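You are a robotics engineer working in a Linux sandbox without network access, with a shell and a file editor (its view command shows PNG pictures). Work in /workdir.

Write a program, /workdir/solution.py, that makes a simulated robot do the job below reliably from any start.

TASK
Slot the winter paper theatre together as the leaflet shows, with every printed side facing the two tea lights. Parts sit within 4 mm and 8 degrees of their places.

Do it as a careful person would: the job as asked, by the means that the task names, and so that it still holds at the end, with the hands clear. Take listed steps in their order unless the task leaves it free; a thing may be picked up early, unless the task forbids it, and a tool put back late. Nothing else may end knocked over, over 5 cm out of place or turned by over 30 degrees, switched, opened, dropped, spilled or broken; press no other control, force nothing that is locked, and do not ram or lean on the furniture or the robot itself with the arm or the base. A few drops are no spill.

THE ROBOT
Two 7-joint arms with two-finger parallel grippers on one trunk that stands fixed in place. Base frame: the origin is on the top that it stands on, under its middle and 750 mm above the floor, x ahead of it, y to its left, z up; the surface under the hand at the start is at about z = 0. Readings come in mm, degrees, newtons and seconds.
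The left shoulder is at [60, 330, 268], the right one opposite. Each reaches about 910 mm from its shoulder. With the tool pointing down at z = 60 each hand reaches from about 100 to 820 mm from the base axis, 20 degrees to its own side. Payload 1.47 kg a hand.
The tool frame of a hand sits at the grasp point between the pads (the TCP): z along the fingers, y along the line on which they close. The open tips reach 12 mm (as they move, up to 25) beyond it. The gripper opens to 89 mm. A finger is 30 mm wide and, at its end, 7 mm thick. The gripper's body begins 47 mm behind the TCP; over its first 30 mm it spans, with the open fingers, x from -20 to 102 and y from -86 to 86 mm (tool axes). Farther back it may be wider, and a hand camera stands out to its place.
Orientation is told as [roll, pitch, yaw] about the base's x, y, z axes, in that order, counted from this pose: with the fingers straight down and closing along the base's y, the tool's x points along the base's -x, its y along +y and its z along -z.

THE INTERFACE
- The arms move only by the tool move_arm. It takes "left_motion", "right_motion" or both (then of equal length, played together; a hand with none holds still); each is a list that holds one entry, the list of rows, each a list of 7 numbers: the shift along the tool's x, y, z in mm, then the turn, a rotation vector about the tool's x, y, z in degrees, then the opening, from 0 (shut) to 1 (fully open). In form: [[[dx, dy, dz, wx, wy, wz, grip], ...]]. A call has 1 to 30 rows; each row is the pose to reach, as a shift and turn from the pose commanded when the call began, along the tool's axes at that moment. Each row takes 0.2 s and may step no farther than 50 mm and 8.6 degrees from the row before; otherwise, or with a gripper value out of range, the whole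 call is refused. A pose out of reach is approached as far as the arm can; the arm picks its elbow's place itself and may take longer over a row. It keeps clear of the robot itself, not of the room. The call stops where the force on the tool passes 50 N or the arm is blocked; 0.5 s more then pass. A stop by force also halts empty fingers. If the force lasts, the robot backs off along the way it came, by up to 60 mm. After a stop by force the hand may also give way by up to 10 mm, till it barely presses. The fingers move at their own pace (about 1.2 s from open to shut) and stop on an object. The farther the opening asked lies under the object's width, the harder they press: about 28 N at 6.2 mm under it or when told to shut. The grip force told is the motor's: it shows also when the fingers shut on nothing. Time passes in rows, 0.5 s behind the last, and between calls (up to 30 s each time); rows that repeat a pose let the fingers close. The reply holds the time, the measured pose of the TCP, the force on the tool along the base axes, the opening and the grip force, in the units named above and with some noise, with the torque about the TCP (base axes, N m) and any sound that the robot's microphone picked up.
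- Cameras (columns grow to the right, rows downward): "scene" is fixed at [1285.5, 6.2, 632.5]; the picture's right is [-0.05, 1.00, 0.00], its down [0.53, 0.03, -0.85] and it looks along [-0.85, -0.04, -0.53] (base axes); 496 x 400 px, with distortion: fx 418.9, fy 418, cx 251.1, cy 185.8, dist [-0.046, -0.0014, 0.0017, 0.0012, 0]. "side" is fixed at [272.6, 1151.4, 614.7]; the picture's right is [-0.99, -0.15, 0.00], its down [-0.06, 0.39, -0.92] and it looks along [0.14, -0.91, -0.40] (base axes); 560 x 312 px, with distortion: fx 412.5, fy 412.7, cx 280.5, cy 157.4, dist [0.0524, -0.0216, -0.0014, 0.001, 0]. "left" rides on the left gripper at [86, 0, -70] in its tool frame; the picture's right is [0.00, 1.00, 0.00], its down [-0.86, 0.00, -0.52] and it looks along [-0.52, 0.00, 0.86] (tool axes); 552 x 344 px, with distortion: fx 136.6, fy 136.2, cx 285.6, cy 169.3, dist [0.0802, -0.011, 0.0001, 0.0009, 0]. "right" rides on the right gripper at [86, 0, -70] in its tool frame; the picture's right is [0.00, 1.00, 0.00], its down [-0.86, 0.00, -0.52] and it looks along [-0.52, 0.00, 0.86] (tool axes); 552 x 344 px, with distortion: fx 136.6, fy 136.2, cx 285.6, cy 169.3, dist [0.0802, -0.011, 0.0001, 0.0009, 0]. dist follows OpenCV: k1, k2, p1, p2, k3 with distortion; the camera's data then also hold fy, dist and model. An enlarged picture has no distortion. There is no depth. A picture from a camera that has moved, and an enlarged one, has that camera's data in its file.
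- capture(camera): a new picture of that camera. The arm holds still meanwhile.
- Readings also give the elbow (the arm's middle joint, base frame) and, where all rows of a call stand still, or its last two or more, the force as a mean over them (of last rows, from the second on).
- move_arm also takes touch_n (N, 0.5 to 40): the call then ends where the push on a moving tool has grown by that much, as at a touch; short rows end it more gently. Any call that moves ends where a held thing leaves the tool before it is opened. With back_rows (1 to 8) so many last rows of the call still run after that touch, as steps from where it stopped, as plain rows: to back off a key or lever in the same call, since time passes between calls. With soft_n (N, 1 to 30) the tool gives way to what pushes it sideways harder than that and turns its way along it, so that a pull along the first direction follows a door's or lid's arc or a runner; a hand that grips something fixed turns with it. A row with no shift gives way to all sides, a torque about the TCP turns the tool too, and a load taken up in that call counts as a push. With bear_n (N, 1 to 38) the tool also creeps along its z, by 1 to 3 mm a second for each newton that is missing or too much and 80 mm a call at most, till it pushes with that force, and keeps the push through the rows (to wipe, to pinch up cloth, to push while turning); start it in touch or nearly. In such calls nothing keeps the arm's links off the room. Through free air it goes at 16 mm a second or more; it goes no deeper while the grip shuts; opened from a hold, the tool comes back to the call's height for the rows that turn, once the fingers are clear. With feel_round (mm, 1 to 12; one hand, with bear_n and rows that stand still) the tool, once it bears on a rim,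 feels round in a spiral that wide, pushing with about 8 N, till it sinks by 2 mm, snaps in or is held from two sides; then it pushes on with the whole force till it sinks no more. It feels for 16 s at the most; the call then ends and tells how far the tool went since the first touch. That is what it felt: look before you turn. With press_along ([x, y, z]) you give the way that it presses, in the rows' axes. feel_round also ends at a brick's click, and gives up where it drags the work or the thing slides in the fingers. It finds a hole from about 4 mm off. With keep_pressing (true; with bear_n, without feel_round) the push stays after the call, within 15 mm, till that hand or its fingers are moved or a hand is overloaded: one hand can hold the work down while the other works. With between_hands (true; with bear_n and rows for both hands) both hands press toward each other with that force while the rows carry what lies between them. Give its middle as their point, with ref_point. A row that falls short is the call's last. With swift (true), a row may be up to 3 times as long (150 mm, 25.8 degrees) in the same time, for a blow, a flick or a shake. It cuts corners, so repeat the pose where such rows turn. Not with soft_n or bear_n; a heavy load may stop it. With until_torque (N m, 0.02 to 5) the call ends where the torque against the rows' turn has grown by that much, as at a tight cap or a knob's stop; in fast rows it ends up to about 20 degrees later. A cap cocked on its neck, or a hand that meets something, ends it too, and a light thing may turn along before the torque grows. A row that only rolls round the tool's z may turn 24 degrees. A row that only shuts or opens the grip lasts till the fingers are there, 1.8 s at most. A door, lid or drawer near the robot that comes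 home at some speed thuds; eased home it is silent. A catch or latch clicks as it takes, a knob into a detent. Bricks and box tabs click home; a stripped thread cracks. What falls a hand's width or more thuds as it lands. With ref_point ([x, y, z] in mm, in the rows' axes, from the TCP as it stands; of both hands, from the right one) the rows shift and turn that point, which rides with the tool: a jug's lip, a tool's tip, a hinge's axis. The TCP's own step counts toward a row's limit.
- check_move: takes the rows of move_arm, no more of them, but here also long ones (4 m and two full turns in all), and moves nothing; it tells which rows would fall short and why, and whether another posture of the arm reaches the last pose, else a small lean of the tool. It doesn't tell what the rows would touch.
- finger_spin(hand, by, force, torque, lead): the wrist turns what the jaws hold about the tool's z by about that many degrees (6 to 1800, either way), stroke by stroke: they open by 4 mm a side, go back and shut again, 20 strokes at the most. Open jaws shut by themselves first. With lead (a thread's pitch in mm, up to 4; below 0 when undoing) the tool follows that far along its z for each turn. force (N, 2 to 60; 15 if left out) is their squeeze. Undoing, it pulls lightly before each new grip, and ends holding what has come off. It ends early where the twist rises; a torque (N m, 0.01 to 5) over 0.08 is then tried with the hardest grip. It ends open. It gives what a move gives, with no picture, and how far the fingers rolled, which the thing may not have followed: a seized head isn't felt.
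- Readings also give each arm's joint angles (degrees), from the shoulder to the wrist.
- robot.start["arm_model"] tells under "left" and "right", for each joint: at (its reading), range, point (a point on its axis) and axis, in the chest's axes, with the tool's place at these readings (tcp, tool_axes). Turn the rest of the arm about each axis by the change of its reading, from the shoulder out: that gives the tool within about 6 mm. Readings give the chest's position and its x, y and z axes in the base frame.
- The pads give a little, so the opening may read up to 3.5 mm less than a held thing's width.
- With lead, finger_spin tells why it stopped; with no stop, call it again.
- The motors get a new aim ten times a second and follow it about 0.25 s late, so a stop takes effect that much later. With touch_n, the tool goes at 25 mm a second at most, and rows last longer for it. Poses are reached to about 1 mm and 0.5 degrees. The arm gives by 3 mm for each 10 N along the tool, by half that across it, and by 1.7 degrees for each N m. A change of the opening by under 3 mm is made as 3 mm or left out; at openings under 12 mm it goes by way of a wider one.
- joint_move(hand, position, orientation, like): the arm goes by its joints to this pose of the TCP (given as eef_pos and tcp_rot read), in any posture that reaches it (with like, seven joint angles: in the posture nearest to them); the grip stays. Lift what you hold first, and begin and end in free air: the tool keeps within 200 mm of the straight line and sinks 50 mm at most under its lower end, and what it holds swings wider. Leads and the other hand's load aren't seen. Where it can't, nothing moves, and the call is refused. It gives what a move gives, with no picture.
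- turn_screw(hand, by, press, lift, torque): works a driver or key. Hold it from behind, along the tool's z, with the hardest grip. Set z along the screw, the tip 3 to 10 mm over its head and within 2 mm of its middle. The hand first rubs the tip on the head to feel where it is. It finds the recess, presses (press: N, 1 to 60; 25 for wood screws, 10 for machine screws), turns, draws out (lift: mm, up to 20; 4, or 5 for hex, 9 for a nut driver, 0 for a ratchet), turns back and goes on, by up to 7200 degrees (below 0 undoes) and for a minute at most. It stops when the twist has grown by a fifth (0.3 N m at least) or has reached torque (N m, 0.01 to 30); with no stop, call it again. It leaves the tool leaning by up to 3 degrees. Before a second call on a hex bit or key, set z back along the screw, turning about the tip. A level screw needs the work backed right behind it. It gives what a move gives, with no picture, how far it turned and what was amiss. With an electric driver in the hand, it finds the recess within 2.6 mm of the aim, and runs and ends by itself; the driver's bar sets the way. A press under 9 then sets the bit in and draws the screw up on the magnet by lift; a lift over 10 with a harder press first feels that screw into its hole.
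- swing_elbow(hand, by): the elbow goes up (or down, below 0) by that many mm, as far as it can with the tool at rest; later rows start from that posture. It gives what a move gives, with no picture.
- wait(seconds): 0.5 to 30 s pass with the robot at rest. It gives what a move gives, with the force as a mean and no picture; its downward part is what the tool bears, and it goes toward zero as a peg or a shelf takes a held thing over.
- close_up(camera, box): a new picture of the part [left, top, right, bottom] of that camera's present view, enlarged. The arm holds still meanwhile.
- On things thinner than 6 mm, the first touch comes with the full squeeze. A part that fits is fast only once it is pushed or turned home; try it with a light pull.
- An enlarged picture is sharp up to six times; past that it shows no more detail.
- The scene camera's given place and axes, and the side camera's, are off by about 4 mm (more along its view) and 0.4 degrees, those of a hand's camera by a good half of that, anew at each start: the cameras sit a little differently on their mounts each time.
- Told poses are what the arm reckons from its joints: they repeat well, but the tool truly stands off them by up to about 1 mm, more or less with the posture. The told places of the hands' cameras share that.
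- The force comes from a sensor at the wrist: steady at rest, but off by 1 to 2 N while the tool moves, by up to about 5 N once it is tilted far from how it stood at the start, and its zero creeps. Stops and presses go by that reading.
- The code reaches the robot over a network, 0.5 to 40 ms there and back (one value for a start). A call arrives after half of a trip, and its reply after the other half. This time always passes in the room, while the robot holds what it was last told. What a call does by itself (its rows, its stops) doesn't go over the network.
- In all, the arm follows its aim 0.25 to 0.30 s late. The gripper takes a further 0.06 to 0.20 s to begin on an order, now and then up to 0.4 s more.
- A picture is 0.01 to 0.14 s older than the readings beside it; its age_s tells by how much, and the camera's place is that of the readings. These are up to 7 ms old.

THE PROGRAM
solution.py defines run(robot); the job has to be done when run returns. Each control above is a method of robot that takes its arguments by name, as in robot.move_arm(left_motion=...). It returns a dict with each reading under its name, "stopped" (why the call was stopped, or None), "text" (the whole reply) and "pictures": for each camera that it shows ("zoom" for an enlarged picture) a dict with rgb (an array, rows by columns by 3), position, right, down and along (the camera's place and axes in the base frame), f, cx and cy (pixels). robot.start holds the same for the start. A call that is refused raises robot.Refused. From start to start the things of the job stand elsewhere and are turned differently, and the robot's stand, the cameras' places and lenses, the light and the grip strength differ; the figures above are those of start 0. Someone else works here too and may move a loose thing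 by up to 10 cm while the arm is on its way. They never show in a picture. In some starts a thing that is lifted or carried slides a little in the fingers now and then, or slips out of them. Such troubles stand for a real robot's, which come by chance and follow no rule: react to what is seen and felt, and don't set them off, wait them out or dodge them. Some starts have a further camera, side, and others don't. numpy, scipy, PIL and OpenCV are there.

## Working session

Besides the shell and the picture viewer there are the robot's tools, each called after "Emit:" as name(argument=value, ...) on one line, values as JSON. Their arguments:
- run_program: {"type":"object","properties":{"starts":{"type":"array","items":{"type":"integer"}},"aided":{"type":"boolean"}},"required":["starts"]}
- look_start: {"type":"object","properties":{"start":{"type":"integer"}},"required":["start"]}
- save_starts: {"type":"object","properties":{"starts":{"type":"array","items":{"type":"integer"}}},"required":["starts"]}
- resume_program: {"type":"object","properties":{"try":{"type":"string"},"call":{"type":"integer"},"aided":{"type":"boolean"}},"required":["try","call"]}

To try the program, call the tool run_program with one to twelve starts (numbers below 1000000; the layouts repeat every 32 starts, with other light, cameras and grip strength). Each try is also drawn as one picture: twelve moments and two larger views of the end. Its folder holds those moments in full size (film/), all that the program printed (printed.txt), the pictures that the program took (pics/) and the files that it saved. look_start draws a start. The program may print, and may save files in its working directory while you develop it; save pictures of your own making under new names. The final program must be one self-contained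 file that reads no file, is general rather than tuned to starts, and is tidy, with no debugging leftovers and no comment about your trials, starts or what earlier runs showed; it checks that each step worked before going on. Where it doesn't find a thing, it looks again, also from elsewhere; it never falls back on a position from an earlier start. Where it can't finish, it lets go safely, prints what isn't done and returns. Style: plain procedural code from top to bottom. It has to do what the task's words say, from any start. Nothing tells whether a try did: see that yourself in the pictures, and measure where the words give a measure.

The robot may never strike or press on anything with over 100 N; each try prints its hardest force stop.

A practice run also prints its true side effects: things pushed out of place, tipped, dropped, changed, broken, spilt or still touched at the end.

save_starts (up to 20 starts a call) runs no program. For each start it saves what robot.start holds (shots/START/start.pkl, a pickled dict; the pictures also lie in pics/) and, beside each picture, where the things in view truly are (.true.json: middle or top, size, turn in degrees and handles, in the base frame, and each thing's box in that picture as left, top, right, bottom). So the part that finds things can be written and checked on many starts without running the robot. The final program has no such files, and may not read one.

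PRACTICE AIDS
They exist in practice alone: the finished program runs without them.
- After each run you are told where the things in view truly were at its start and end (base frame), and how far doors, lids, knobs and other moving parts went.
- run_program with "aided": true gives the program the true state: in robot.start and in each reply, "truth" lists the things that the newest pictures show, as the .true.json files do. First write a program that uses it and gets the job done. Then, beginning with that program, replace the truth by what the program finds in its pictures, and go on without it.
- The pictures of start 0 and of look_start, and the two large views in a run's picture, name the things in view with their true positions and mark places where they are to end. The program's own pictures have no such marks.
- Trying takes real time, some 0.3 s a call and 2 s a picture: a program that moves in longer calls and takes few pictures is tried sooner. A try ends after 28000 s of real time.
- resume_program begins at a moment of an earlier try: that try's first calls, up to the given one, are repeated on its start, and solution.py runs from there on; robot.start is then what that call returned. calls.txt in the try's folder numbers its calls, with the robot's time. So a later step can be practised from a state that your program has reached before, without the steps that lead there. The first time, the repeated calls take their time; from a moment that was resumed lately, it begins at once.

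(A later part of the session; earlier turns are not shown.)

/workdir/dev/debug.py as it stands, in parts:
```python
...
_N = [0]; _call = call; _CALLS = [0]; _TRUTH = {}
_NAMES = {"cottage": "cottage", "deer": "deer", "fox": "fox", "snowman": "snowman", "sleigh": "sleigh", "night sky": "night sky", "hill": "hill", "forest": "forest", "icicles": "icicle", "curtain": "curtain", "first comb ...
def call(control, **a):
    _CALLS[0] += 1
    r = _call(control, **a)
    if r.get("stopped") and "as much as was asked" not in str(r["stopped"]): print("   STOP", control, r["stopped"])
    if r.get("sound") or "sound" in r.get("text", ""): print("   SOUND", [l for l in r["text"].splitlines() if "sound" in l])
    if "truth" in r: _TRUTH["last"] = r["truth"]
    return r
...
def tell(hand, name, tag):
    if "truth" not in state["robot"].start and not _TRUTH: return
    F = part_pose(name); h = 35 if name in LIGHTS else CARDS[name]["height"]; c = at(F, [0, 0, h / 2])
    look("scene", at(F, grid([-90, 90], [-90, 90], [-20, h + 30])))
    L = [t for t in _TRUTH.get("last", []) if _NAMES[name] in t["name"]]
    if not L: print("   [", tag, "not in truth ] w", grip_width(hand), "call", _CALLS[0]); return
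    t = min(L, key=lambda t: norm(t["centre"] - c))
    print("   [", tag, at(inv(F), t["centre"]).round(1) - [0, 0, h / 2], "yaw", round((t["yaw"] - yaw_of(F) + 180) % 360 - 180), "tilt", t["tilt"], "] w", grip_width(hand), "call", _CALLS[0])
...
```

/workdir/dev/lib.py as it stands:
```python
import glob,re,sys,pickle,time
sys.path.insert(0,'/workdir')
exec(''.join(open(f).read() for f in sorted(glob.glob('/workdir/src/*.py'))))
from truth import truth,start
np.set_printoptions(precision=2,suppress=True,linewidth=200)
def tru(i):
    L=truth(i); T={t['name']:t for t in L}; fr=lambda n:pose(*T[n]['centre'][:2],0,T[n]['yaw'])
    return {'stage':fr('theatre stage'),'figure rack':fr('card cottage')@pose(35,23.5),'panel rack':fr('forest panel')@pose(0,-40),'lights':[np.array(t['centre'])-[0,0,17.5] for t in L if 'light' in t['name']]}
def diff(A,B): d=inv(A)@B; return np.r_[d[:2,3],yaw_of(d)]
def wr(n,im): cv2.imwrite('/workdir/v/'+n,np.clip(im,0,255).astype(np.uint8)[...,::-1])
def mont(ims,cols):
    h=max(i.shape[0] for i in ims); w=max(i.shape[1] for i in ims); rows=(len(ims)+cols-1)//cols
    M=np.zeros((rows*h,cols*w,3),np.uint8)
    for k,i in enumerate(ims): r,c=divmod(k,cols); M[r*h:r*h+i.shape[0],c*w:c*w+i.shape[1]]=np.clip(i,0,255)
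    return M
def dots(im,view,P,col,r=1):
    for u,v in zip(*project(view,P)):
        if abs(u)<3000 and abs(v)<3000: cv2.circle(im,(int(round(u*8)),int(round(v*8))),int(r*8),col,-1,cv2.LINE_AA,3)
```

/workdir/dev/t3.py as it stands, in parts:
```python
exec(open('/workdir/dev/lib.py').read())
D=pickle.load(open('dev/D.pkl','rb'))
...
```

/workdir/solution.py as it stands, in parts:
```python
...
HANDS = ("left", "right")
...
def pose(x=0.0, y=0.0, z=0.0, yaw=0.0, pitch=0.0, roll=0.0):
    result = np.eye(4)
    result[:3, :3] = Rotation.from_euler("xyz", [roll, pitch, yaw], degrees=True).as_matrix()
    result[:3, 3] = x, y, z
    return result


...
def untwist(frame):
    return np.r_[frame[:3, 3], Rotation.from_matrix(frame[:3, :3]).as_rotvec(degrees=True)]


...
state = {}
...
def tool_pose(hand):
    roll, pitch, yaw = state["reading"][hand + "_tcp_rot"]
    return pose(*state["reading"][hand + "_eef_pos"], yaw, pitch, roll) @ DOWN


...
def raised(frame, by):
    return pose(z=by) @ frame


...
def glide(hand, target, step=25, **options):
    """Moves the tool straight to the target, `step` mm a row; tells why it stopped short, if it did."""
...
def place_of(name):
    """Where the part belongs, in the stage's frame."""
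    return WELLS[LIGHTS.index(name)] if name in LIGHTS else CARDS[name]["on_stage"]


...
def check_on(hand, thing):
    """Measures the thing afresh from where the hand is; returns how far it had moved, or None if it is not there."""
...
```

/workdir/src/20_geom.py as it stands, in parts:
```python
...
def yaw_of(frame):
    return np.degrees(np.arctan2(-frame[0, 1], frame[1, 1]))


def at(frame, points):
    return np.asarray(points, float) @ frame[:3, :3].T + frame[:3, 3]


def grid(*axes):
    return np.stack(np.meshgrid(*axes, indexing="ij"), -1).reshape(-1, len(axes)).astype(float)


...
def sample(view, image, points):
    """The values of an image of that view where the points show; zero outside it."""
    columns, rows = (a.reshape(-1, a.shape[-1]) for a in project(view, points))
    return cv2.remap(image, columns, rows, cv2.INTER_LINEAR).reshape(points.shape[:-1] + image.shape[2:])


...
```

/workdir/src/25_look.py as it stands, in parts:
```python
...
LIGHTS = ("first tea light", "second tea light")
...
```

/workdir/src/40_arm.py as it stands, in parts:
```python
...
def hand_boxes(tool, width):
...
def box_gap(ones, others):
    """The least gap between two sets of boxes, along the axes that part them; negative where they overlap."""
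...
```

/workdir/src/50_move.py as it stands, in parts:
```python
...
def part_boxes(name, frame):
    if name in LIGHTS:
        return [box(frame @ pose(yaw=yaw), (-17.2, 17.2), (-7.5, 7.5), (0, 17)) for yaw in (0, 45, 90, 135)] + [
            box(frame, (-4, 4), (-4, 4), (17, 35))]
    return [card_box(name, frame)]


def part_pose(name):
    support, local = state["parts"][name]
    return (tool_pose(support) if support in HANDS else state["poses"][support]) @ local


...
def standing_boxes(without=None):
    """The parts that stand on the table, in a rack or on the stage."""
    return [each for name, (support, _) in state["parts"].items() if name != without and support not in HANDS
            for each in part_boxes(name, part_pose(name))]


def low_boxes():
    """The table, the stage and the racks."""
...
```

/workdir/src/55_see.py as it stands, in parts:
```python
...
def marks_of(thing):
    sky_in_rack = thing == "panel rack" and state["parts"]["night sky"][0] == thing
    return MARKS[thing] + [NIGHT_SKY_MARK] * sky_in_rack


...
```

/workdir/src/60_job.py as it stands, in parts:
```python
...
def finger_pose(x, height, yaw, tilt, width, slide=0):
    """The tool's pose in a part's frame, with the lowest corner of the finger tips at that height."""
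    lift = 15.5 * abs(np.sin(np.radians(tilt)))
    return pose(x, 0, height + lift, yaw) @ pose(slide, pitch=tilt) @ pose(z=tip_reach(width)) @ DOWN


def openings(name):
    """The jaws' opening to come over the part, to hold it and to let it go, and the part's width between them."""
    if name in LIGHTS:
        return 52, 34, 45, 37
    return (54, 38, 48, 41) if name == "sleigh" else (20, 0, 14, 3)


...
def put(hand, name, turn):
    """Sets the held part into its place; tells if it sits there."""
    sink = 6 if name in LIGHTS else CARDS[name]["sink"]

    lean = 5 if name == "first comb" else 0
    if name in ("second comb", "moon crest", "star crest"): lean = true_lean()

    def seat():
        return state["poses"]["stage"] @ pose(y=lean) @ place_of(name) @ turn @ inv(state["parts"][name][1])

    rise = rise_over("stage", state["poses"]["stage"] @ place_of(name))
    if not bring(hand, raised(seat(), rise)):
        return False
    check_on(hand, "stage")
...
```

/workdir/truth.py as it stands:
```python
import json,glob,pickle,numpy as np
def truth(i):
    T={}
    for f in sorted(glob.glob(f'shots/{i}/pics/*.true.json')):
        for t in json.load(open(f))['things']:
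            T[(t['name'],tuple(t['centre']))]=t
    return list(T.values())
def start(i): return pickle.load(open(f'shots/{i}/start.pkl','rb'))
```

```bash
cd /workdir && cat > dev/s1.py <<'E'
exec(open('dev/lib.py').read())
ims=[]
for s in (3,8):
  for f in sorted(glob.glob(f'runs/013_start{s}/v*_near.pkl')):
    d=pickle.load(open(f,'rb'))
    if d['name'] in('cottage','deer','fox','snowman','night sky','forest','first comb','moon crest','star crest','first tea light','sleigh','curtain') and s==3:
        im=d['view']['rgb']; k=min(400/im.shape[1],330/im.shape[0]); im=cv2.resize(im,None,fx=k,fy=k,interpolation=cv2.INTER_AREA)
        cv2.putText(im,d['name'],(3,14),0,.5,(255,0,0),1); ims.append(im); print(d['name'],d['view']['rgb'].shape,d['view']['f'])
wr('near.png',mont(ims,4))
E
python dev/s1.py
```

```text
cottage (347, 552, 3) 450.2
deer (347, 552, 3) 463.3
fox (347, 552, 3) 521.5
snowman (347, 552, 3) 522.4
night sky (347, 552, 3) 261.0
forest (347, 552, 3) 261.0
curtain (347, 552, 3) 261.0
first comb (347, 552, 3) 293.9
moon crest (347, 552, 3) 246.8
star crest (347, 552, 3) 253.9
first tea light (347, 552, 3) 520.7
sleigh (347, 552, 3) 518.9
```

View /workdir/v/near.png

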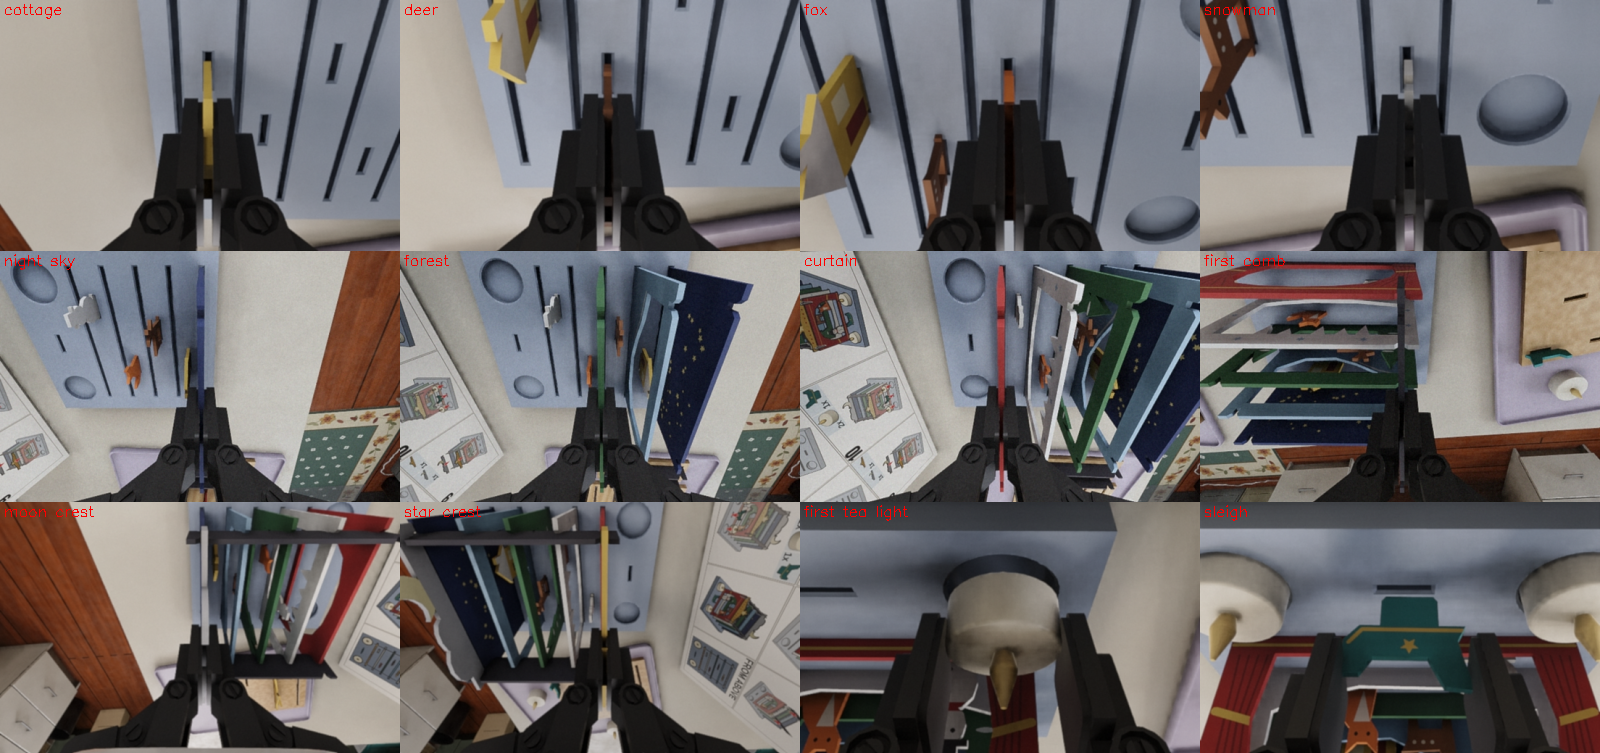

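```bash
cd /workdir && sed -n '80,90p;200,208p' runs/013_start3/calls.txt | cut -c1-150; cat > dev/mkres.py <<'E'
"""usage: mkres.py run_dir view_pkl_or_state extra.py -> solution.py resuming with that state"""
import sys,pickle,base64,glob,subprocess
run,src,extra=sys.argv[1:4]
S=pickle.load(open(sorted(glob.glob(f'runs/{run}/state_*.pkl'))[0],'rb'))
d=pickle.load(open(glob.glob(f'runs/{run}/{src}*')[0],'rb')); S.update(d.get('state',d) if 'view' in d else d)
pickle.dump(S,open('/workdir/dev/resume_state.pkl','wb'))
import zlib
b=base64.b64encode(zlib.compress(pickle.dumps(S))).decode()
t=''.join(open(f).read() for f in sorted(glob.glob('src/*.py')))+open('dev/debug.py').read()
t+=f'\nimport base64 as _b,zlib as _z\ndef restore(robot):\n    state.update(_pk.loads(_z.decompress(_b.b64decode("{b}"))),robot=robot); call("wait",seconds=0.5)\n'+open(extra).read()
open('solution.py','w').write(t); print(len(t))
E
cat > dev/x1.py <<'E'
def run(robot):
    restore(robot)
    name=[n for n,(s,_) in state["parts"].items() if s in HANDS][0]; hand=state["parts"][name][0]; sink=12
    seat=lambda: state["poses"]["stage"] @ place_of(name) @ inv(state["parts"][name][1])
    g=state["grips"][hand]
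    def still(n,**o): return call("move_arm", **{hand+"_motion": [[[0,0,0,0,0,0,g]]*n]}, **o)
    down=lambda: (tool_pose(hand)[:3,:3].T@[0,0,-1]).tolist()
    for method in ("touch10","soft1.5","soft1","bear","feel"):
        for off in ((1.5,0),(0,1.0),(0,2.5),(3.5,0)):
            if method!="feel" and off in((0,2.5),(3.5,0)) and not (method in("soft1.5","bear") and off==(0,2.5)): continue
            glide(hand, raised(seat(), sink+3)@pose(*off),5)
            t0=state["reading"]["clock"]; T=raised(seat(),-1.5)@pose(*off)
            if method=="touch10": s=glide(hand,T,1,touch_n=10)
            elif method=="soft1.5": s=glide(hand,T,1,touch_n=6,soft_n=1.5)
            elif method=="soft1": s=glide(hand,T,1,touch_n=6,soft_n=1)
            elif method=="bear": s=still(20,bear_n=4,soft_n=1.5,press_along=down())["stopped"]
            else: r=still(5,bear_n=5,feel_round=4,press_along=down()); s=r["stopped"]; print("     ",r["text"][:400].replace("\n"," | "))
            print(method,off,str(s)[:40],"pose",untwist(inv(seat())@tool_pose(hand)).round(2),"F",state["reading"][hand+"_wrist_force"],"dt",round(state["reading"]["clock"]-t0,1))
            glide(hand, raised(tool_pose(hand), 26-(tool_pose(hand)-seat())[2,3]),4)
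            check_on(hand,"stage"); tell(hand,name,"after")
E
python dev/mkres.py 013_start3 v0084 dev/x1.py
```

```text
80 130.9 s wait
81 130.9 s close_up
82 131.2 s close_up
83 133.4 s move_arm
84 133.4 s close_up
85 134.8 s move_arm
86 134.9 s close_up
87 139.5 s move_arm
88 141.1 s move_arm
89 142.6 s move_arm
90 143.8 s move_arm
200 289.5 s close_up
201 289.7 s close_up
202 292.9 s move_arm
203 292.9 s close_up
204 294.6 s move_arm
205 294.6 s close_up
206 299.1 s move_arm
207 300.6 s move_arm
208 303.4 s move_arm
59499
```

Emit:
resume_program(try="013_start3", call=84, aided=true)

```text
start 3: the program ran to its end; ended at 273 s after 71 calls; force stops 0; side effects: theatre cottage is still touched; picture: runs/014_start3/film.png
truly, at the start (base frame, mm): theatre stage middle [495.0, 4.0, 9.0], turned -96.0 degrees; curtain panel middle [540.0, -392.0, 61.0], turned 80.0 degrees; icicle panel middle [621.0, -406.0, 61.0], turned 80.0 degrees; forest panel middle [502.0, -385.0, 61.0], turned 80.0 degrees; hill panel middle [581.0, -399.0, 61.0], turned 80.0 degrees; night sky panel middle [463.0, -378.0, 61.0], turned 80.0 degrees; card cottage middle [515.0, 245.0, 37.0], turned 98.0 degrees; card deer middle [505.0, 313.0, 34.0], turned 98.0 degrees; card fox middle [563.0, 291.0, 29.0], turned 98.0 degrees; card snowman middle [554.0, 352.0, 34.0], turned 98.0 degrees; card sleigh middle [573.0, 225.0, 23.0], turned 98.0 degrees; notched comb middle [562.0, -277.0, 20.0], turned 170.0 degrees; battery tea light middle [475.0, 406.0, 23.0], turned -108.0 degrees; notched comb middle [568.0, -240.0, 20.0], turned 170.0 degrees; battery tea light middle [626.0, 269.0, 23.0], turned 155.0 degrees; star crest middle [455.0, 272.0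, 28.0], turned 98.0 degrees
truly, at the end (base frame, mm): theatre stage middle [485.0, 13.0, 9.0], turned -96.0 degrees; curtain panel middle [540.0, -392.0, 61.0], turned 80.0 degrees; icicle panel middle [621.0, -406.0, 61.0], turned 80.0 degrees; forest panel middle [502.0, -385.0, 61.0], turned 80.0 degrees; hill panel middle [581.0, -399.0, 61.0], turned 80.0 degrees; night sky panel middle [463.0, -378.0, 61.0], turned 80.0 degrees; card cottage middle [553.0, -17.0, 65.0], turned -96.0 degrees; card deer middle [505.0, 313.0, 34.0], turned 98.0 degrees; card fox middle [564.0, 292.0, 29.0], turned 98.0 degrees; card snowman middle [555.0, 352.0, 34.0], turned 98.0 degrees; card sleigh middle [574.0, 225.0, 23.0], turned 98.0 degrees; notched comb middle [562.0, -277.0, 20.0], turned 170.0 degrees; battery tea light middle [475.0, 406.0, 23.0], turned -108.0 degrees; notched comb middle [568.0, -240.0, 20.0], turned 170.0 degrees; battery tea light middle [627.0, 269.0, 23.0], turned 155.0 degrees; star crest middle [455.0, 272.0, 28.0], turned 98.0 degrees
0.0, -0.1, 179.9] | ri
feel (1.5, 0) None pose [1.3  0.25 0.42 0.   0.1  0.63] F [0.0, -0.1, 5.0] dt 18.4
   measure stage [-0.1  -0.68 -0.02 -0.4 ] z 0.57 0.96 0.89 658
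   [ after [-0.7  0.8 -0.6] yaw 0 tilt 0 ] w 2.9 call 56
      clock: 251.3 | left_eef_pos: [554.2, -21.2, 62.3] | left_tcp_rot: [-0.1, -0.2, 82.3] | left_wrist_force: [0.8, -1.0, 4.1] | left_mean force: [-0.44, -0.36, 4.63] | left_torque: [-0.01, -0.11, 0.03] | left_grip_width: 2.9 | left_finger_force: 25.4 | left_joint angles: [29.7, 37.2, 7.0, 93.0, -5.8, 50.1, -58.6] | left_elbow: [247.1, 216.0, 470.0] | right_eef_pos: [330.0, -539.9, 390.5] | right_tcp_rot: [0.0, -0.1, 179.9]
feel (0, 1.0) None pose [-0.53  0.8   0.61  0.1  -0.2   0.84] F [0.8, -1.0, 4.1] dt 18.5
   measure stage [-1.97 -2.34  0.14  0.32] z 0.71 0.96 0.95 659
   [ after [-0.5  0.3  0.2] yaw 0 tilt 0 ] w 2.9 call 61
   STOP move_arm stopped in row 5 (left hand): it sank and bears again, or is held from two sides; the commanded pose is now the measured one
      clock: 260.4 | left_eef_pos: [553.1, -16.9, 62.4] | left_tcp_rot: [0.2, -0.1, 83.4] | left_wrist_force: [-0.5, -0.5, 0.9] | left_mean force: [-0.94, -0.23, 3.53] | left_torque: [0.1, -0.04, -0.02] | left_grip_width: 2.9 | left_finger_force: 25.5 | left_joint angles: [29.1, 36.8, 7.3, 93.8, -5.7, 50.0, -57.9] | left_elbow: [245.9, 218.1, 472.1] | right_eef_pos: [330.1, -539.9, 390.5] | right_tcp_rot: [0.0, -0.1, 179.9] | 
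feel (0, 2.5) stopped in row 5 (left hand): it sank an pose [-2.32  0.17  0.65 -0.2  -0.1   0.05] F [-0.5, -0.5, 0.9] dt 5.4
   measure stage [-2.31 -0.58 -0.01  0.52] z 0.7 0.97 0.91 663
   [ after [-0.3  1.1 -0.2] yaw 0 tilt 0 ] w 2.9 call 66
   STOP move_arm stopped in row 5 (left hand): it sank and bears again, or is held from two sides; the commanded pose is now the measured one
      clock: 270.6 | left_eef_pos: [552.4, -16.5, 62.0] | left_tcp_rot: [0.1, -0.1, 84.0] | left_wrist_force: [-0.1, -0.2, 0.4] | left_mean force: [-0.49, -0.14, 3.82] | left_torque: [0.05, 0.01, -0.02] | left_grip_width: 2.9 | left_finger_force: 25.3 | left_joint angles: [28.9, 36.6, 7.6, 94.1, -5.9, 49.8, -57.2] | left_elbow: [245.9, 218.9, 472.0] | right_eef_pos: [330.1, -539.9, 390.5] | right_tcp_rot: [0.0, -0.1, 179.9] | 
feel (3.5, 0) stopped in row 5 (left hand): it sank an pose [ 0.31  0.53  1.04 -0.1  -0.1  -0.03] F [-0.1, -0.2, 0.4] dt 6.3
   measure stage [-0.37 -0.6  -0.08  0.12] z 0.62 0.95 0.76 664
   [ after [0.3 0.6 0.1] yaw 0 tilt 0 ] w 2.9 call 71
```

```bash
cd /workdir && grep -v "clock:" runs/014_start3/printed.txt | cut -c1-190
```

```text
touch10 (1.5, 0) None pose [ 1.55  0.05  0.23  0.   -0.   -0.34] F [-0.2, 0.2, 1.6] dt 4.0
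   measure stage [ 0.48 -0.39 -0.04 -0.1 ] z 0.55 0.97 0.86 656
   [ after [-0.1  0.8 -0.4] yaw 0 tilt 0 ] w 2.9 call 6
touch10 (0, 1.0) None pose [ 0.11  0.22  0.19  0.   -0.    0.05] F [-0.4, 0.2, 3.0] dt 4.4
   measure stage [-0.53 -0.81 -0.2   0.07] z 0.35 0.96 0.9 657
   [ after [-0.4  0.3 -0.2] yaw 0 tilt 0 ] w 2.9 call 11
soft1.5 (1.5, 0) stopped in row 9 (left hand): the force  pose [  1.16  -0.3  -11.21   0.     0.1    0.13] F [0.0, -0.1, 0.1] dt 2.2
   measure stage [ 0.01  0.09  0.24 -0.04] z 0.59 0.96 0.93 659
   [ after [-0.8  0.4 -0.5] yaw 0 tilt 0 ] w 2.9 call 16
soft1.5 (0, 1.0) None pose [-0.06  1.01  0.23  0.   -0.    0.09] F [-0.5, 0.2, 2.9] dt 4.0
   measure stage [-0.89 -0.99 -0.09  0.05] z 0.51 0.96 0.81 658
   [ after [-0.8  0.3 -0.1] yaw -1 tilt 0 ] w 2.9 call 21
soft1.5 (0, 2.5) stopped in row 9 (left hand): the force  pose [  0.21   2.03 -11.96   0.1    0.1    0.14] F [0.1, -0.1, 1.0] dt 2.3
   measure stage [ 0.24 -0.26 -0.34  0.02] z 0.17 0.95 0.9 659
   [ after [-0.6  0.7 -0.6] yaw -1 tilt 0 ] w 2.9 call 26
soft1 (1.5, 0) None pose [ 1.74  0.28 -0.3  -0.2  -0.3   0.06] F [-0.1, 0.5, 2.5] dt 4.2
   measure stage [-0.06 -0.54  0.44 -0.18] z 0.61 0.96 0.83 658
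   [ after [-0.1  0.5  0.2] yaw -1 tilt 0 ] w 2.9 call 31
soft1 (0, 1.0) None pose [ 0.45  0.3   0.14  0.2   0.1  -0.12] F [0.0, -0.8, 1.7] dt 4.2
   measure stage [-0.35 -0.63 -0.2   0.08] z 0.4 0.97 0.92 660
   [ after [-0.5  0.3 -0.6] yaw -1 tilt 0 ] w 2.9 call 36
bear (1.5, 0) None pose [ 0.97  0.3  -0.06  0.   -0.1   0.07] F [-0.4, -0.1, 3.4] dt 4.6
   measure stage [-0.51 -0.99  0.04  0.07] z 0.44 0.96 0.88 658
   [ after [-0.9  0.5 -0.2] yaw -1 tilt 0 ] w 2.9 call 41
bear (0, 1.0) None pose [0.18 0.5  0.18 0.1  0.2  0.14] F [-0.9, 0.0, 4.9] dt 4.6
   measure stage [-0.86 -1.67  0.12 -0.11] z 0.57 0.96 0.9 656
   [ after [-0.   0.6 -0.4] yaw 0 tilt 0 ] w 2.9 call 46
bear (0, 2.5) None pose [ -0.16   1.83 -11.79   0.1    0.2    0.03] F [-0.4, -0.5, 3.0] dt 4.6
   measure stage [-0.01 -0.11  0.02  0.  ] z 0.59 0.96 0.89 660
   [ after [-0.7  1.1 -1. ] yaw 0 tilt 0 ] w 2.9 call 51
feel (1.5, 0) None pose [1.3  0.25 0.42 0.   0.1  0.63] F [0.0, -0.1, 5.0] dt 18.4
   measure stage [-0.1  -0.68 -0.02 -0.4 ] z 0.57 0.96 0.89 658
   [ after [-0.7  0.8 -0.6] yaw 0 tilt 0 ] w 2.9 call 56
feel (0, 1.0) None pose [-0.53  0.8   0.61  0.1  -0.2   0.84] F [0.8, -1.0, 4.1] dt 18.5
   measure stage [-1.97 -2.34  0.14  0.32] z 0.71 0.96 0.95 659
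   [ after [-0.5  0.3  0.2] yaw 0 tilt 0 ] w 2.9 call 61
   STOP move_arm stopped in row 5 (left hand): it sank and bears again, or is held from two sides; the commanded pose is now the measured one
feel (0, 2.5) stopped in row 5 (left hand): it sank an pose [-2.32  0.17  0.65 -0.2  -0.1   0.05] F [-0.5, -0.5, 0.9] dt 5.4
   measure stage [-2.31 -0.58 -0.01  0.52] z 0.7 0.97 0.91 663
   [ after [-0.3  1.1 -0.2] yaw 0 tilt 0 ] w 2.9 call 66
   STOP move_arm stopped in row 5 (left hand): it sank and bears again, or is held from two sides; the commanded pose is now the measured one
feel (3.5, 0) stopped in row 5 (left hand): it sank an pose [ 0.31  0.53  1.04 -0.1  -0.1  -0.03] F [-0.1, -0.2, 0.4] dt 6.3
   measure stage [-0.37 -0.6  -0.08  0.12] z 0.62 0.95 0.76 664
   [ after [0.3 0.6 0.1] yaw 0 tilt 0 ] w 2.9 call 71
```

```bash
cd /workdir; cat > dev/s2.py <<'E'
exec(open('dev/lib.py').read())
def load(run,n):
    state.update(pickle.load(open(f'runs/{run}/state_{n}.pkl','rb')))
load('013_start3','first_tea_light')
S=state['poses']['stage']
for name in (LIGHTS[0],'sleigh'):
  place=S@place_of(name)
  for tilt in (10,20,30,40,50):
    for slide in (0,6,10):
        w=openings(name)[2]
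        g=finger_pose(0,7 if name in LIGHTS else 18,90,tilt,openings(name)[3],-slide); tool=place@g
        B=hand_boxes(tool,w); own=part_boxes(name,place)
        print(name,tilt,slide,'tool x in stage',(inv(S)@tool)[:3,0].round(2),'pos',(inv(place)@tool)[:3,3].round(),[round(box_gap([b],standing_boxes(name))) for b in B[:7]],[round(box_gap([b],low_boxes())) for b in B[:7]],[round(box_gap([b],own)) for b in B[:4]])
E
python dev/s2.py
```

```text
first tea light 10 0 tool x in stage [-0.   -0.98  0.17] pos [ 0.  4. 33.] [1, -33, -20, 5, 16, 12, 8] [58, 67, 94, 80, 2, 14, 35] [33, 45, 76, 51]
first tea light 10 6 tool x in stage [-0.   -0.98  0.17] pos [ 0. -2. 33.] [7, -27, -25, 11, 22, 18, 14] [58, 67, 94, 80, 2, 14, 35] [32, 44, 75, 51]
first tea light 10 10 tool x in stage [-0.   -0.98  0.17] pos [ 0. -6. 33.] [11, -23, -29, 15, 26, 22, 18] [58, 67, 94, 80, 2, 14, 35] [32, 44, 75, 51]
first tea light 20 0 tool x in stage [-0.   -0.94  0.34] pos [ 0.  8. 35.] [-11, -51, -24, -13, 15, 7, -2] [55, 60, 82, 79, 2, 13, 34] [36, 48, 79, 54]
first tea light 20 6 tool x in stage [-0.   -0.94  0.34] pos [ 0.  2. 35.] [-5, -46, -24, -8, 21, 13, 4] [55, 60, 82, 79, 2, 13, 34] [34, 46, 77, 52]
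first tea light 20 10 tool x in stage [-0.   -0.94  0.34] pos [ 0. -2. 35.] [-1, -45, -24, -4, 25, 17, 8] [55, 60, 82, 79, 2, 13, 34] [33, 45, 76, 51]
first tea light 30 0 tool x in stage [-0.   -0.87  0.5 ] pos [ 0. 12. 36.] [-21, -51, -24, -23, 14, 3, -10] [50, 51, 68, 76, 2, 12, 31] [39, 52, 83, 58]
first tea light 30 6 tool x in stage [-0.   -0.87  0.5 ] pos [ 0.  6. 36.] [-15, -51, -24, -23, 20, 9, -4] [50, 51, 68, 76, 2, 12, 31] [36, 49, 80, 55]
first tea light 30 10 tool x in stage [-0.   -0.87  0.5 ] pos [ 0.  2. 36.] [-11, -51, -24, -22, 24, 13, 0] [50, 51, 68, 76, 2, 12, 31] [34, 47, 78, 53]
first tea light 40 0 tool x in stage [-0.   -0.77  0.64] pos [ 0. 15. 35.] [-14, -51, -28, -25, 13, -1, -18] [43, 41, 52, 70, 2, 11, 28] [42, 55, 86, 61]
first tea light 40 6 tool x in stage [-0.   -0.77  0.64] pos [ 0.  9. 35.] [-20, -51, -32, -23, 19, 5, -12] [43, 41, 52, 70, 2, 11, 28] [39, 51, 82, 57]
first tea light 40 10 tool x in stage [-0.   -0.77  0.64] pos [ 0.  5. 35.] [-19, -51, -35, -23, 23, 9, -8] [43, 41, 52, 70, 2, 11, 28] [36, 48, 79, 54]
first tea light 50 0 tool x in stage [-0.   -0.64  0.77] pos [ 0. 18. 34.] [-6, -51, -26, -33, 14, -3, -20] [35, 29, 34, 62, 2, 9, 23] [45, 58, 89, 64]
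first tea light 50 6 tool x in stage [-0.   -0.64  0.77] pos [ 0. 12. 34.] [-10, -51, -24, -29, 20, 3, -17] [35, 29, 34, 62, 2, 9, 23] [41, 53, 84, 59]
first tea light 50 10 tool x in stage [-0.   -0.64  0.77] pos [ 0.  8. 34.] [-14, -51, -28, -25, 24, 7, -13] [35, 29, 34, 62, 2, 9, 23] [38, 50, 81, 56]
sleigh 10 0 tool x in stage [-0.   -0.98  0.17] pos [ 0.  4. 44.] [1, -29, -19, 13, 16, 12, 8] [63, 72, 99, 84, 7, 19, 40] [45, 56, 87, 62]
sleigh 10 6 tool x in stage [-0.   -0.98  0.17] pos [-0. -2. 44.] [6, -23, -25, 19, 22, 18, 14] [63, 72, 99, 84, 7, 19, 40] [44, 55, 86, 61]
sleigh 10 10 tool x in stage [-0.   -0.98  0.17] pos [ 0. -6. 44.] [7, -19, -29, 23, 26, 22, 18] [63, 72, 99, 84, 7, 19, 40] [43, 55, 86, 61]
sleigh 20 0 tool x in stage [-0.   -0.94  0.34] pos [ 0.  8. 46.] [-10, -41, -4, -6, 15, 7, -2] [60, 65, 87, 83, 7, 18, 39] [47, 59, 90, 65]
sleigh 20 6 tool x in stage [-0.   -0.94  0.34] pos [ 0.  2. 46.] [-4, -47, -8, 0, 21, 13, 4] [60, 65, 87, 83, 7, 18, 39] [45, 57, 88, 63]
sleigh 20 10 tool x in stage [-0.   -0.94  0.34] pos [-0. -2. 46.] [0, -44, -12, 4, 25, 17, 8] [60, 65, 87, 83, 7, 18, 39] [44, 56, 87, 62]
sleigh 30 0 tool x in stage [-0.   -0.87  0.5 ] pos [ 0. 12. 46.] [-21, -26, -20, -23, 14, 3, -10] [55, 56, 73, 80, 7, 17, 36] [50, 62, 93, 68]
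sleigh 30 6 tool x in stage [-0.   -0.87  0.5 ] pos [ 0.  6. 46.] [-15, -31, -15, -18, 20, 9, -4] [55, 56, 73, 80, 7, 17, 36] [47, 59, 90, 65]
sleigh 30 10 tool x in stage [-0.   -0.87  0.5 ] pos [ 0.  2. 46.] [-11, -34, -11, -14, 24, 13, 0] [55, 56, 73, 80, 7, 17, 36] [45, 57, 88, 63]
sleigh 40 0 tool x in stage [-0.   -0.77  0.64] pos [ 0. 15. 46.] [-14, -36, -25, -28, 13, -1, -18] [48, 46, 57, 75, 7, 16, 33] [53, 64, 95, 70]
sleigh 40 6 tool x in stage [-0.   -0.77  0.64] pos [ 0.  9. 46.] [-20, -39, -29, -24, 19, 5, -12] [48, 46, 57, 75, 7, 16, 33] [49, 60, 91, 66]
sleigh 40 10 tool x in stage [-0.   -0.77  0.64] pos [ 0.  5. 46.] [-19, -36, -31, -22, 23, 9, -8] [48, 46, 57, 75, 7, 16, 33] [46, 58, 89, 64]
sleigh 50 0 tool x in stage [-0.   -0.64  0.77] pos [ 0. 18. 45.] [-6, -41, -25, -34, 14, -3, -20] [40, 34, 39, 67, 7, 14, 28] [54, 66, 97, 72]
sleigh 50 6 tool x in stage [-0.   -0.64  0.77] pos [ 0. 12. 45.] [-10, -38, -25, -31, 20, 3, -17] [40, 34, 39, 67, 7, 14, 28] [50, 62, 93, 68]
sleigh 50 10 tool x in stage [-0.   -0.64  0.77] pos [-0.  8. 45.] [-14, -41, -29, -28, 24, 7, -13] [40, 34, 39, 67, 7, 14, 28] [47, 59, 90, 65]
```

```bash
cd /workdir && cat > dev/s3.py <<'E'
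exec(open('dev/lib.py').read())
ims=[]
for s in (3,8,11):
  for f in sorted(glob.glob(f'runs/013_start{s}/v*_sleigh_*.pkl')):
    d=pickle.load(open(f,'rb')); v=d['view']; v['rgb']=v['rgb'].astype(np.float32); state.update(d['state'],reading=d['reading'])
    F=part_pose('sleigh'); P=grid(np.arange(45,-10,-.125),[-1.5],np.arange(-35,35,.125))[:,::-1].reshape(440,560,3)
    eye=at(inv(F),v['pose'][:3,3]); P[...,1]=1.5*np.sign(eye[1]); print(eye)
    im=sample(v,v['rgb'],at(F,P))*1.6
    for x in range(-30,31,10): im[::4,int((x+35)*8)]=(255,0,0)
    for z in range(0,41,10): im[int((45-z)*8),::4]=(255,0,0)
    ims.append(im)
wr('a.png',mont(ims,3))
E
python dev/s3.py
```

```text
[   1.59 -109.92   82.41]
[   1.25 -109.85   82.29]
[   1.69 -108.92   84.16]
[   1.13 -109.15   84.19]
[  -0.61 -112.32   87.13]
[  -1.13 -112.29   87.22]
```

View /workdir/v/a.png

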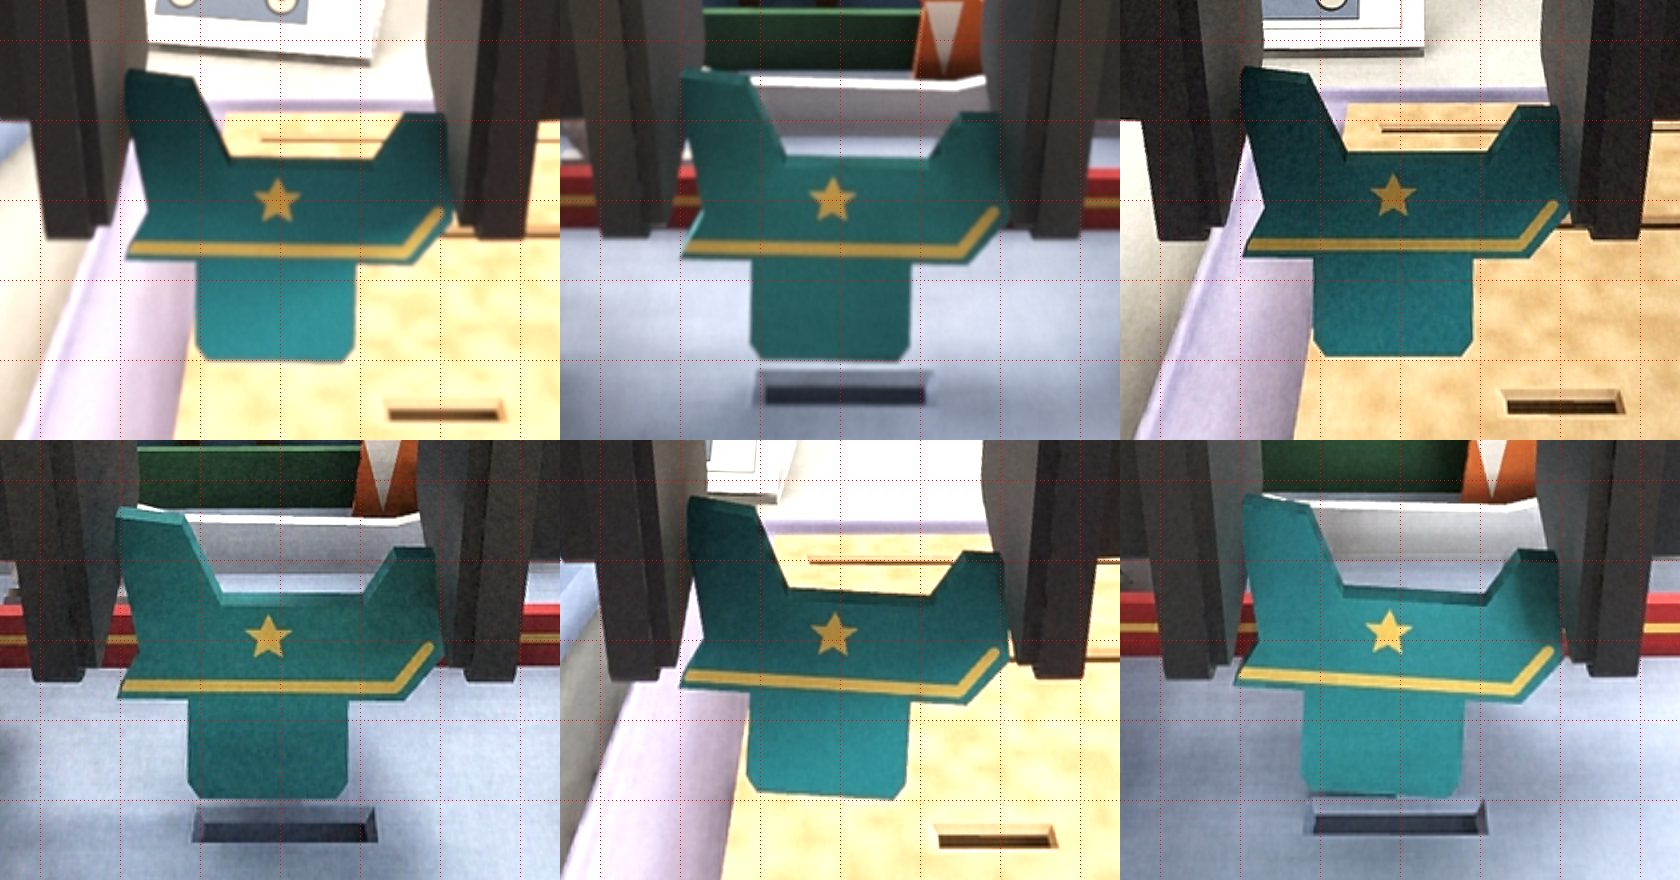

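```bash
cd /workdir && cat > dev/s2.py <<'E'
exec(open('dev/lib.py').read())
def load(run,n):
    state.update(pickle.load(open(f'runs/{run}/state_{n}.pkl','rb')))
load('013_start3','first_tea_light')
S=state['poses']['stage']
for name in (LIGHTS[0],'sleigh'):
  place=S@place_of(name)
  for tilt in (-15,-20,-25,-30,-40):
    for slide in (0,6):
        w=openings(name)[2]
        g=finger_pose(0,7 if name in LIGHTS else 18.5,90,tilt,openings(name)[3],-slide)
        if name=='sleigh': g=pose(1,0,25,pitch=-10)@pose(z=-25)@g
        tool=place@g
        B=hand_boxes(tool,w); own=part_boxes(name,place)
        print(name[:7],tilt,slide,'x',(inv(S)@tool)[:3,0].round(2),'pos',(inv(place)@tool)[:3,3].round(),[round(box_gap([b],standing_boxes(name))) for b in B[:7]],[round(box_gap([b],low_boxes()),1) for b in B[4::3]],[round(box_gap([b],own)) for b in B[:4]])
E
python dev/s2.py; grep -n "first tea light \|second tea light \|^sleigh\|no grasp" runs/013_*/printed.txt | grep -v measure | cut -c1-150; python - <<'E'
exec(open('/workdir/dev/lib.py').read())
for i in range(20):
    T=tru(i); print(i,[at(inv(T['figure rack']),l).round() for l in T['lights']], T['stage'][:2,3].round(), round(yaw_of(T['stage'])), T['figure rack'][:2,3].round(), round(yaw_of(T['figure rack'])), start(i)['pictures']['scene']['position'], 'side' in start(i)['pictures'])
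E
```

```text
first t -15 0 x [-0.   -0.97 -0.26] pos [ 0. -6. 34.] [25, 7, 3, 45, 19, 22, 28] [np.float64(1.9), np.float64(1.9)] [35, 47, 78, 53]
first t -15 6 x [-0.   -0.97 -0.26] pos [  0. -12.  34.] [30, 13, 5, 51, 25, 28, 34] [np.float64(1.9), np.float64(1.9)] [36, 48, 79, 54]
first t -20 0 x [-0.   -0.94 -0.34] pos [ 0. -8. 35.] [30, 14, 9, 51, 19, 23, 31] [np.float64(1.8), np.float64(1.8)] [36, 48, 79, 54]
first t -20 6 x [-0.   -0.94 -0.34] pos [  0. -14.  35.] [36, 20, 12, 57, 25, 29, 37] [np.float64(1.8), np.float64(1.8)] [38, 50, 81, 56]
first t -25 0 x [-0.   -0.91 -0.42] pos [  0. -10.  35.] [35, 21, 16, 58, 20, 25, 34] [np.float64(1.8), np.float64(1.8)] [38, 50, 81, 56]
first t -25 6 x [-0.   -0.91 -0.42] pos [  0. -16.  35.] [40, 27, 22, 64, 26, 31, 40] [np.float64(1.8), np.float64(1.8)] [40, 53, 84, 59]
first t -30 0 x [-0.   -0.87 -0.5 ] pos [ -0. -12.  36.] [39, 28, 26, 64, 21, 27, 38] [np.float64(1.8), np.float64(1.8)] [39, 52, 83, 58]
first t -30 6 x [-0.   -0.87 -0.5 ] pos [  0. -18.  36.] [44, 34, 32, 70, 27, 33, 44] [np.float64(1.8), np.float64(1.8)] [42, 55, 86, 61]
first t -40 0 x [-0.   -0.77 -0.64] pos [  0. -15.  35.] [48, 42, 46, 75, 22, 30, 44] [np.float64(1.7), np.float64(1.7)] [42, 55, 86, 61]
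first t -40 6 x [-0.   -0.77 -0.64] pos [  0. -21.  35.] [54, 48, 52, 81, 28, 36, 50] [np.float64(1.7), np.float64(1.7)] [46, 59, 90, 65]
sleigh -15 0 x [ 0.04 -0.97 -0.25] pos [-3. -6. 45.] [21, 8, 4, 47, 19, 22, 28] [np.float64(11.6), np.float64(2.1)] [43, 55, 86, 61]
sleigh -15 6 x [ 0.04 -0.97 -0.25] pos [ -3. -12.  45.] [27, 14, 10, 52, 25, 28, 32] [np.float64(11.6), np.float64(2.1)] [44, 56, 87, 62]
sleigh -20 0 x [ 0.06 -0.94 -0.34] pos [-3. -8. 46.] [26, 14, 14, 52, 19, 23, 31] [np.float64(11.6), np.float64(2.0)] [44, 56, 87, 62]
sleigh -20 6 x [ 0.06 -0.94 -0.34] pos [ -3. -14.  46.] [32, 19, 20, 57, 25, 29, 36] [np.float64(11.6), np.float64(2.0)] [46, 58, 89, 64]
sleigh -25 0 x [ 0.07 -0.91 -0.42] pos [ -3. -10.  46.] [32, 20, 23, 57, 20, 25, 34] [np.float64(11.6), np.float64(2.0)] [46, 58, 89, 64]
sleigh -25 6 x [ 0.07 -0.91 -0.42] pos [ -3. -16.  46.] [38, 26, 25, 63, 26, 31, 40] [np.float64(11.6), np.float64(2.0)] [48, 60, 91, 66]
sleigh -30 0 x [ 0.09 -0.87 -0.49] pos [ -3. -12.  46.] [37, 27, 26, 63, 21, 27, 38] [np.float64(11.5), np.float64(2.0)] [47, 59, 90, 65]
sleigh -30 6 x [ 0.09 -0.87 -0.49] pos [ -3. -18.  46.] [43, 33, 32, 69, 27, 33, 43] [np.float64(11.5), np.float64(2.0)] [50, 62, 93, 68]
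sleigh -40 0 x [ 0.11 -0.77 -0.63] pos [ -3. -15.  46.] [48, 41, 46, 74, 22, 30, 43] [np.float64(11.4), np.float64(1.9)] [50, 62, 93, 68]
sleigh -40 6 x [ 0.11 -0.77 -0.63] pos [ -3. -21.  46.] [54, 47, 52, 80, 28, 36, 47] [np.float64(11.4), np.float64(1.9)] [54, 66, 97, 72]
runs/013_start0/printed.txt:12:   light first tea light [257. 312.   5.] 0.63
runs/013_start0/printed.txt:13:   light second tea light [361. 189.   5.] 0.6
runs/013_start11/printed.txt:12:   light first tea light [617. 202.   2.] 0.65
runs/013_start11/printed.txt:13:   light second tea light [322. 137.   2.] 0.11
runs/013_start11/printed.txt:220:== first tea light call 458 t 614.0
runs/013_start11/printed.txt:221:first tea light left comfort 30 grasp [ -2.  -1.  35.   5. -20.  30.] turn 60
runs/013_start11/printed.txt:234:== second tea light call 489 t 657.0
runs/013_start11/printed.txt:235:no grasp second tea light
runs/013_start11/printed.txt:237:sleigh left comfort 3 grasp [ -0.  -4.  46.  16. -16.  89.] turn 0
runs/013_start3/printed.txt:12:   light first tea light [473. 407.   5.] 0.67
runs/013_start3/printed.txt:13:   light second tea light [625. 270.   5.] 0.6
runs/013_start3/printed.txt:230:== first tea light call 467 t 644.1
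runs/013_start3/printed.txt:231:first tea light left comfort 3 grasp [   1.    2.   35.  -21.  -12. -119.] turn -150
runs/013_start3/printed.txt:244:== second tea light call 496 t 686.4
runs/013_start3/printed.txt:245:second tea light left comfort 2 grasp [ -1.   2.  35. -10. -18. -59.] turn 150
runs/013_start3/printed.txt:259:sleigh left comfort 8 grasp [ -0.  -4.  46.  16. -16.  89.] turn 0
runs/013_start8/printed.txt:12:   light first tea light [603.  47.   3.] 0.73
runs/013_start8/printed.txt:13:   light second tea light [612. 113.   3.] 0.69
runs/013_start8/printed.txt:222:== first tea light call 468 t 641.3
runs/013_start8/printed.txt:223:first tea light left comfort 25 grasp [   2.    1.   35.  -26.   -7. -148.] turn -120
runs/013_start8/printed.txt:236:== second tea light call 500 t 687.5
runs/013_start8/printed.txt:237:second tea light right comfort 32 grasp [ -6.   0.  36.   0. -30.   0.] turn 120
runs/013_start8/printed.txt:251:sleigh right comfort 7 grasp [ -0.  -4.  46.  16. -16.  89.] turn 0
0 [array([ -56., -149.,    6.]), array([ 104., -163.,    6.])] [468. -37.] 24 [216. 124.] 135 [1285.5    6.2  632.5] True
1 [array([130.,   9.,   6.]), array([   4., -170.,    6.])] [575. -13.] -14 [480. 272.] 92 [838.5 492.9 904.3] True
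2 [array([132., -86.,   6.]), array([  75., -174.,    6.])] [413. -89.] -144 [211. 114.] 128 [1316.1 -272.9 1167.9] True
3 [array([130.,  -6.,   6.]), array([ -27., -137.,    6.])] [495.   4.] -96 [487. 276.] 98 [ 947.4 -670.5  737.2] True
4 [array([115., -29.,   6.]), array([  88., -122.,    6.])] [ 565. -185.] -180 [466.  92.] 90 [1036.3  364.9  721.5] True
5 [array([123., -32.,   6.]), array([-15., 136.,   0.])] [ 549. -230.] -131 [490.  85.] 90 [780.4 346.4 890.5] True
6 [array([122.,  28.,   6.]), array([ -15., -153.,    6.])] [ 571. -129.] -74 [490. 185.] 90 [1167.7  572.8 1084.4] True
7 [array([ -55., -149.,    6.]), array([  18., -132.,    6.])] [518. -61.] -107 [490. 285.] 90 [1007.9  559.6  744.5] True
8 [array([ -39., -114.,    6.]), array([  29., -122.,    6.])] [ 534. -190.] -43 [490.  85.] 90 [1074.7  528.8 1059.6] True
9 [array([-18., 152.,   0.]), array([ 124., -166.,    6.])] [ 581. -207.] 69 [490.  85.] 90 [1023.5 -822.7  698.4] True
10 [array([  86., -146.,    6.]), array([ -14., -132.,    6.])] [490. 167.] -93 [488. 441.] 89 [1037.6  817.   613. ] True
11 [array([ 112., -126.,    6.]), array([  17., -127.,    6.])] [489. -63.] -7 [490. 185.] 90 [1141.1  421.1  712. ] True
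12 [array([132.,  23.,   6.]), array([-33., 134.,   0.])] [ 474. -206.] -177 [490.  85.] 90 [920.  464.1 726.2] True
13 [array([-15., 146.,   0.]), array([ 122., -144.,    6.])] [ 513. -234.] 12 [490.  85.] 90 [964.4 382.6 778.9] True
14 [array([ -55., -148.,    6.]), array([133.,  12.,   6.])] [ 499. -235.] -168 [490.  85.] 90 [1099.6  364.8  750.2] True
15 [array([  87., -144.,    6.]), array([ 72., 145.,   0.])] [420. -61.] -40 [216. 124.] 135 [1051.6 -212.5 1028.6] True
16 [array([ -55., -148.,    6.]), array([ 114., -178.,    6.])] [ 528. -208.] 91 [490.  85.] 90 [1270.   591.8  893.8] True
17 [array([ -44., -120.,    6.]), array([  39., -166.,    6.])] [ 511. -236.] -56 [490.  85.] 90 [1243.   575.4  920.2] True
18 [array([127.,   6.,   6.]), array([ 48., 150.,   0.])] [533. -25.] 159 [490. 285.] 90 [ 989.2 -536.9  846.7] True
19 [array([ -56., -148.,    6.]), array([ 114., -146.,    6.])] [ 553. -251.] 179 [470.  93.] 89 [953.3 189.6 935.8] True
```

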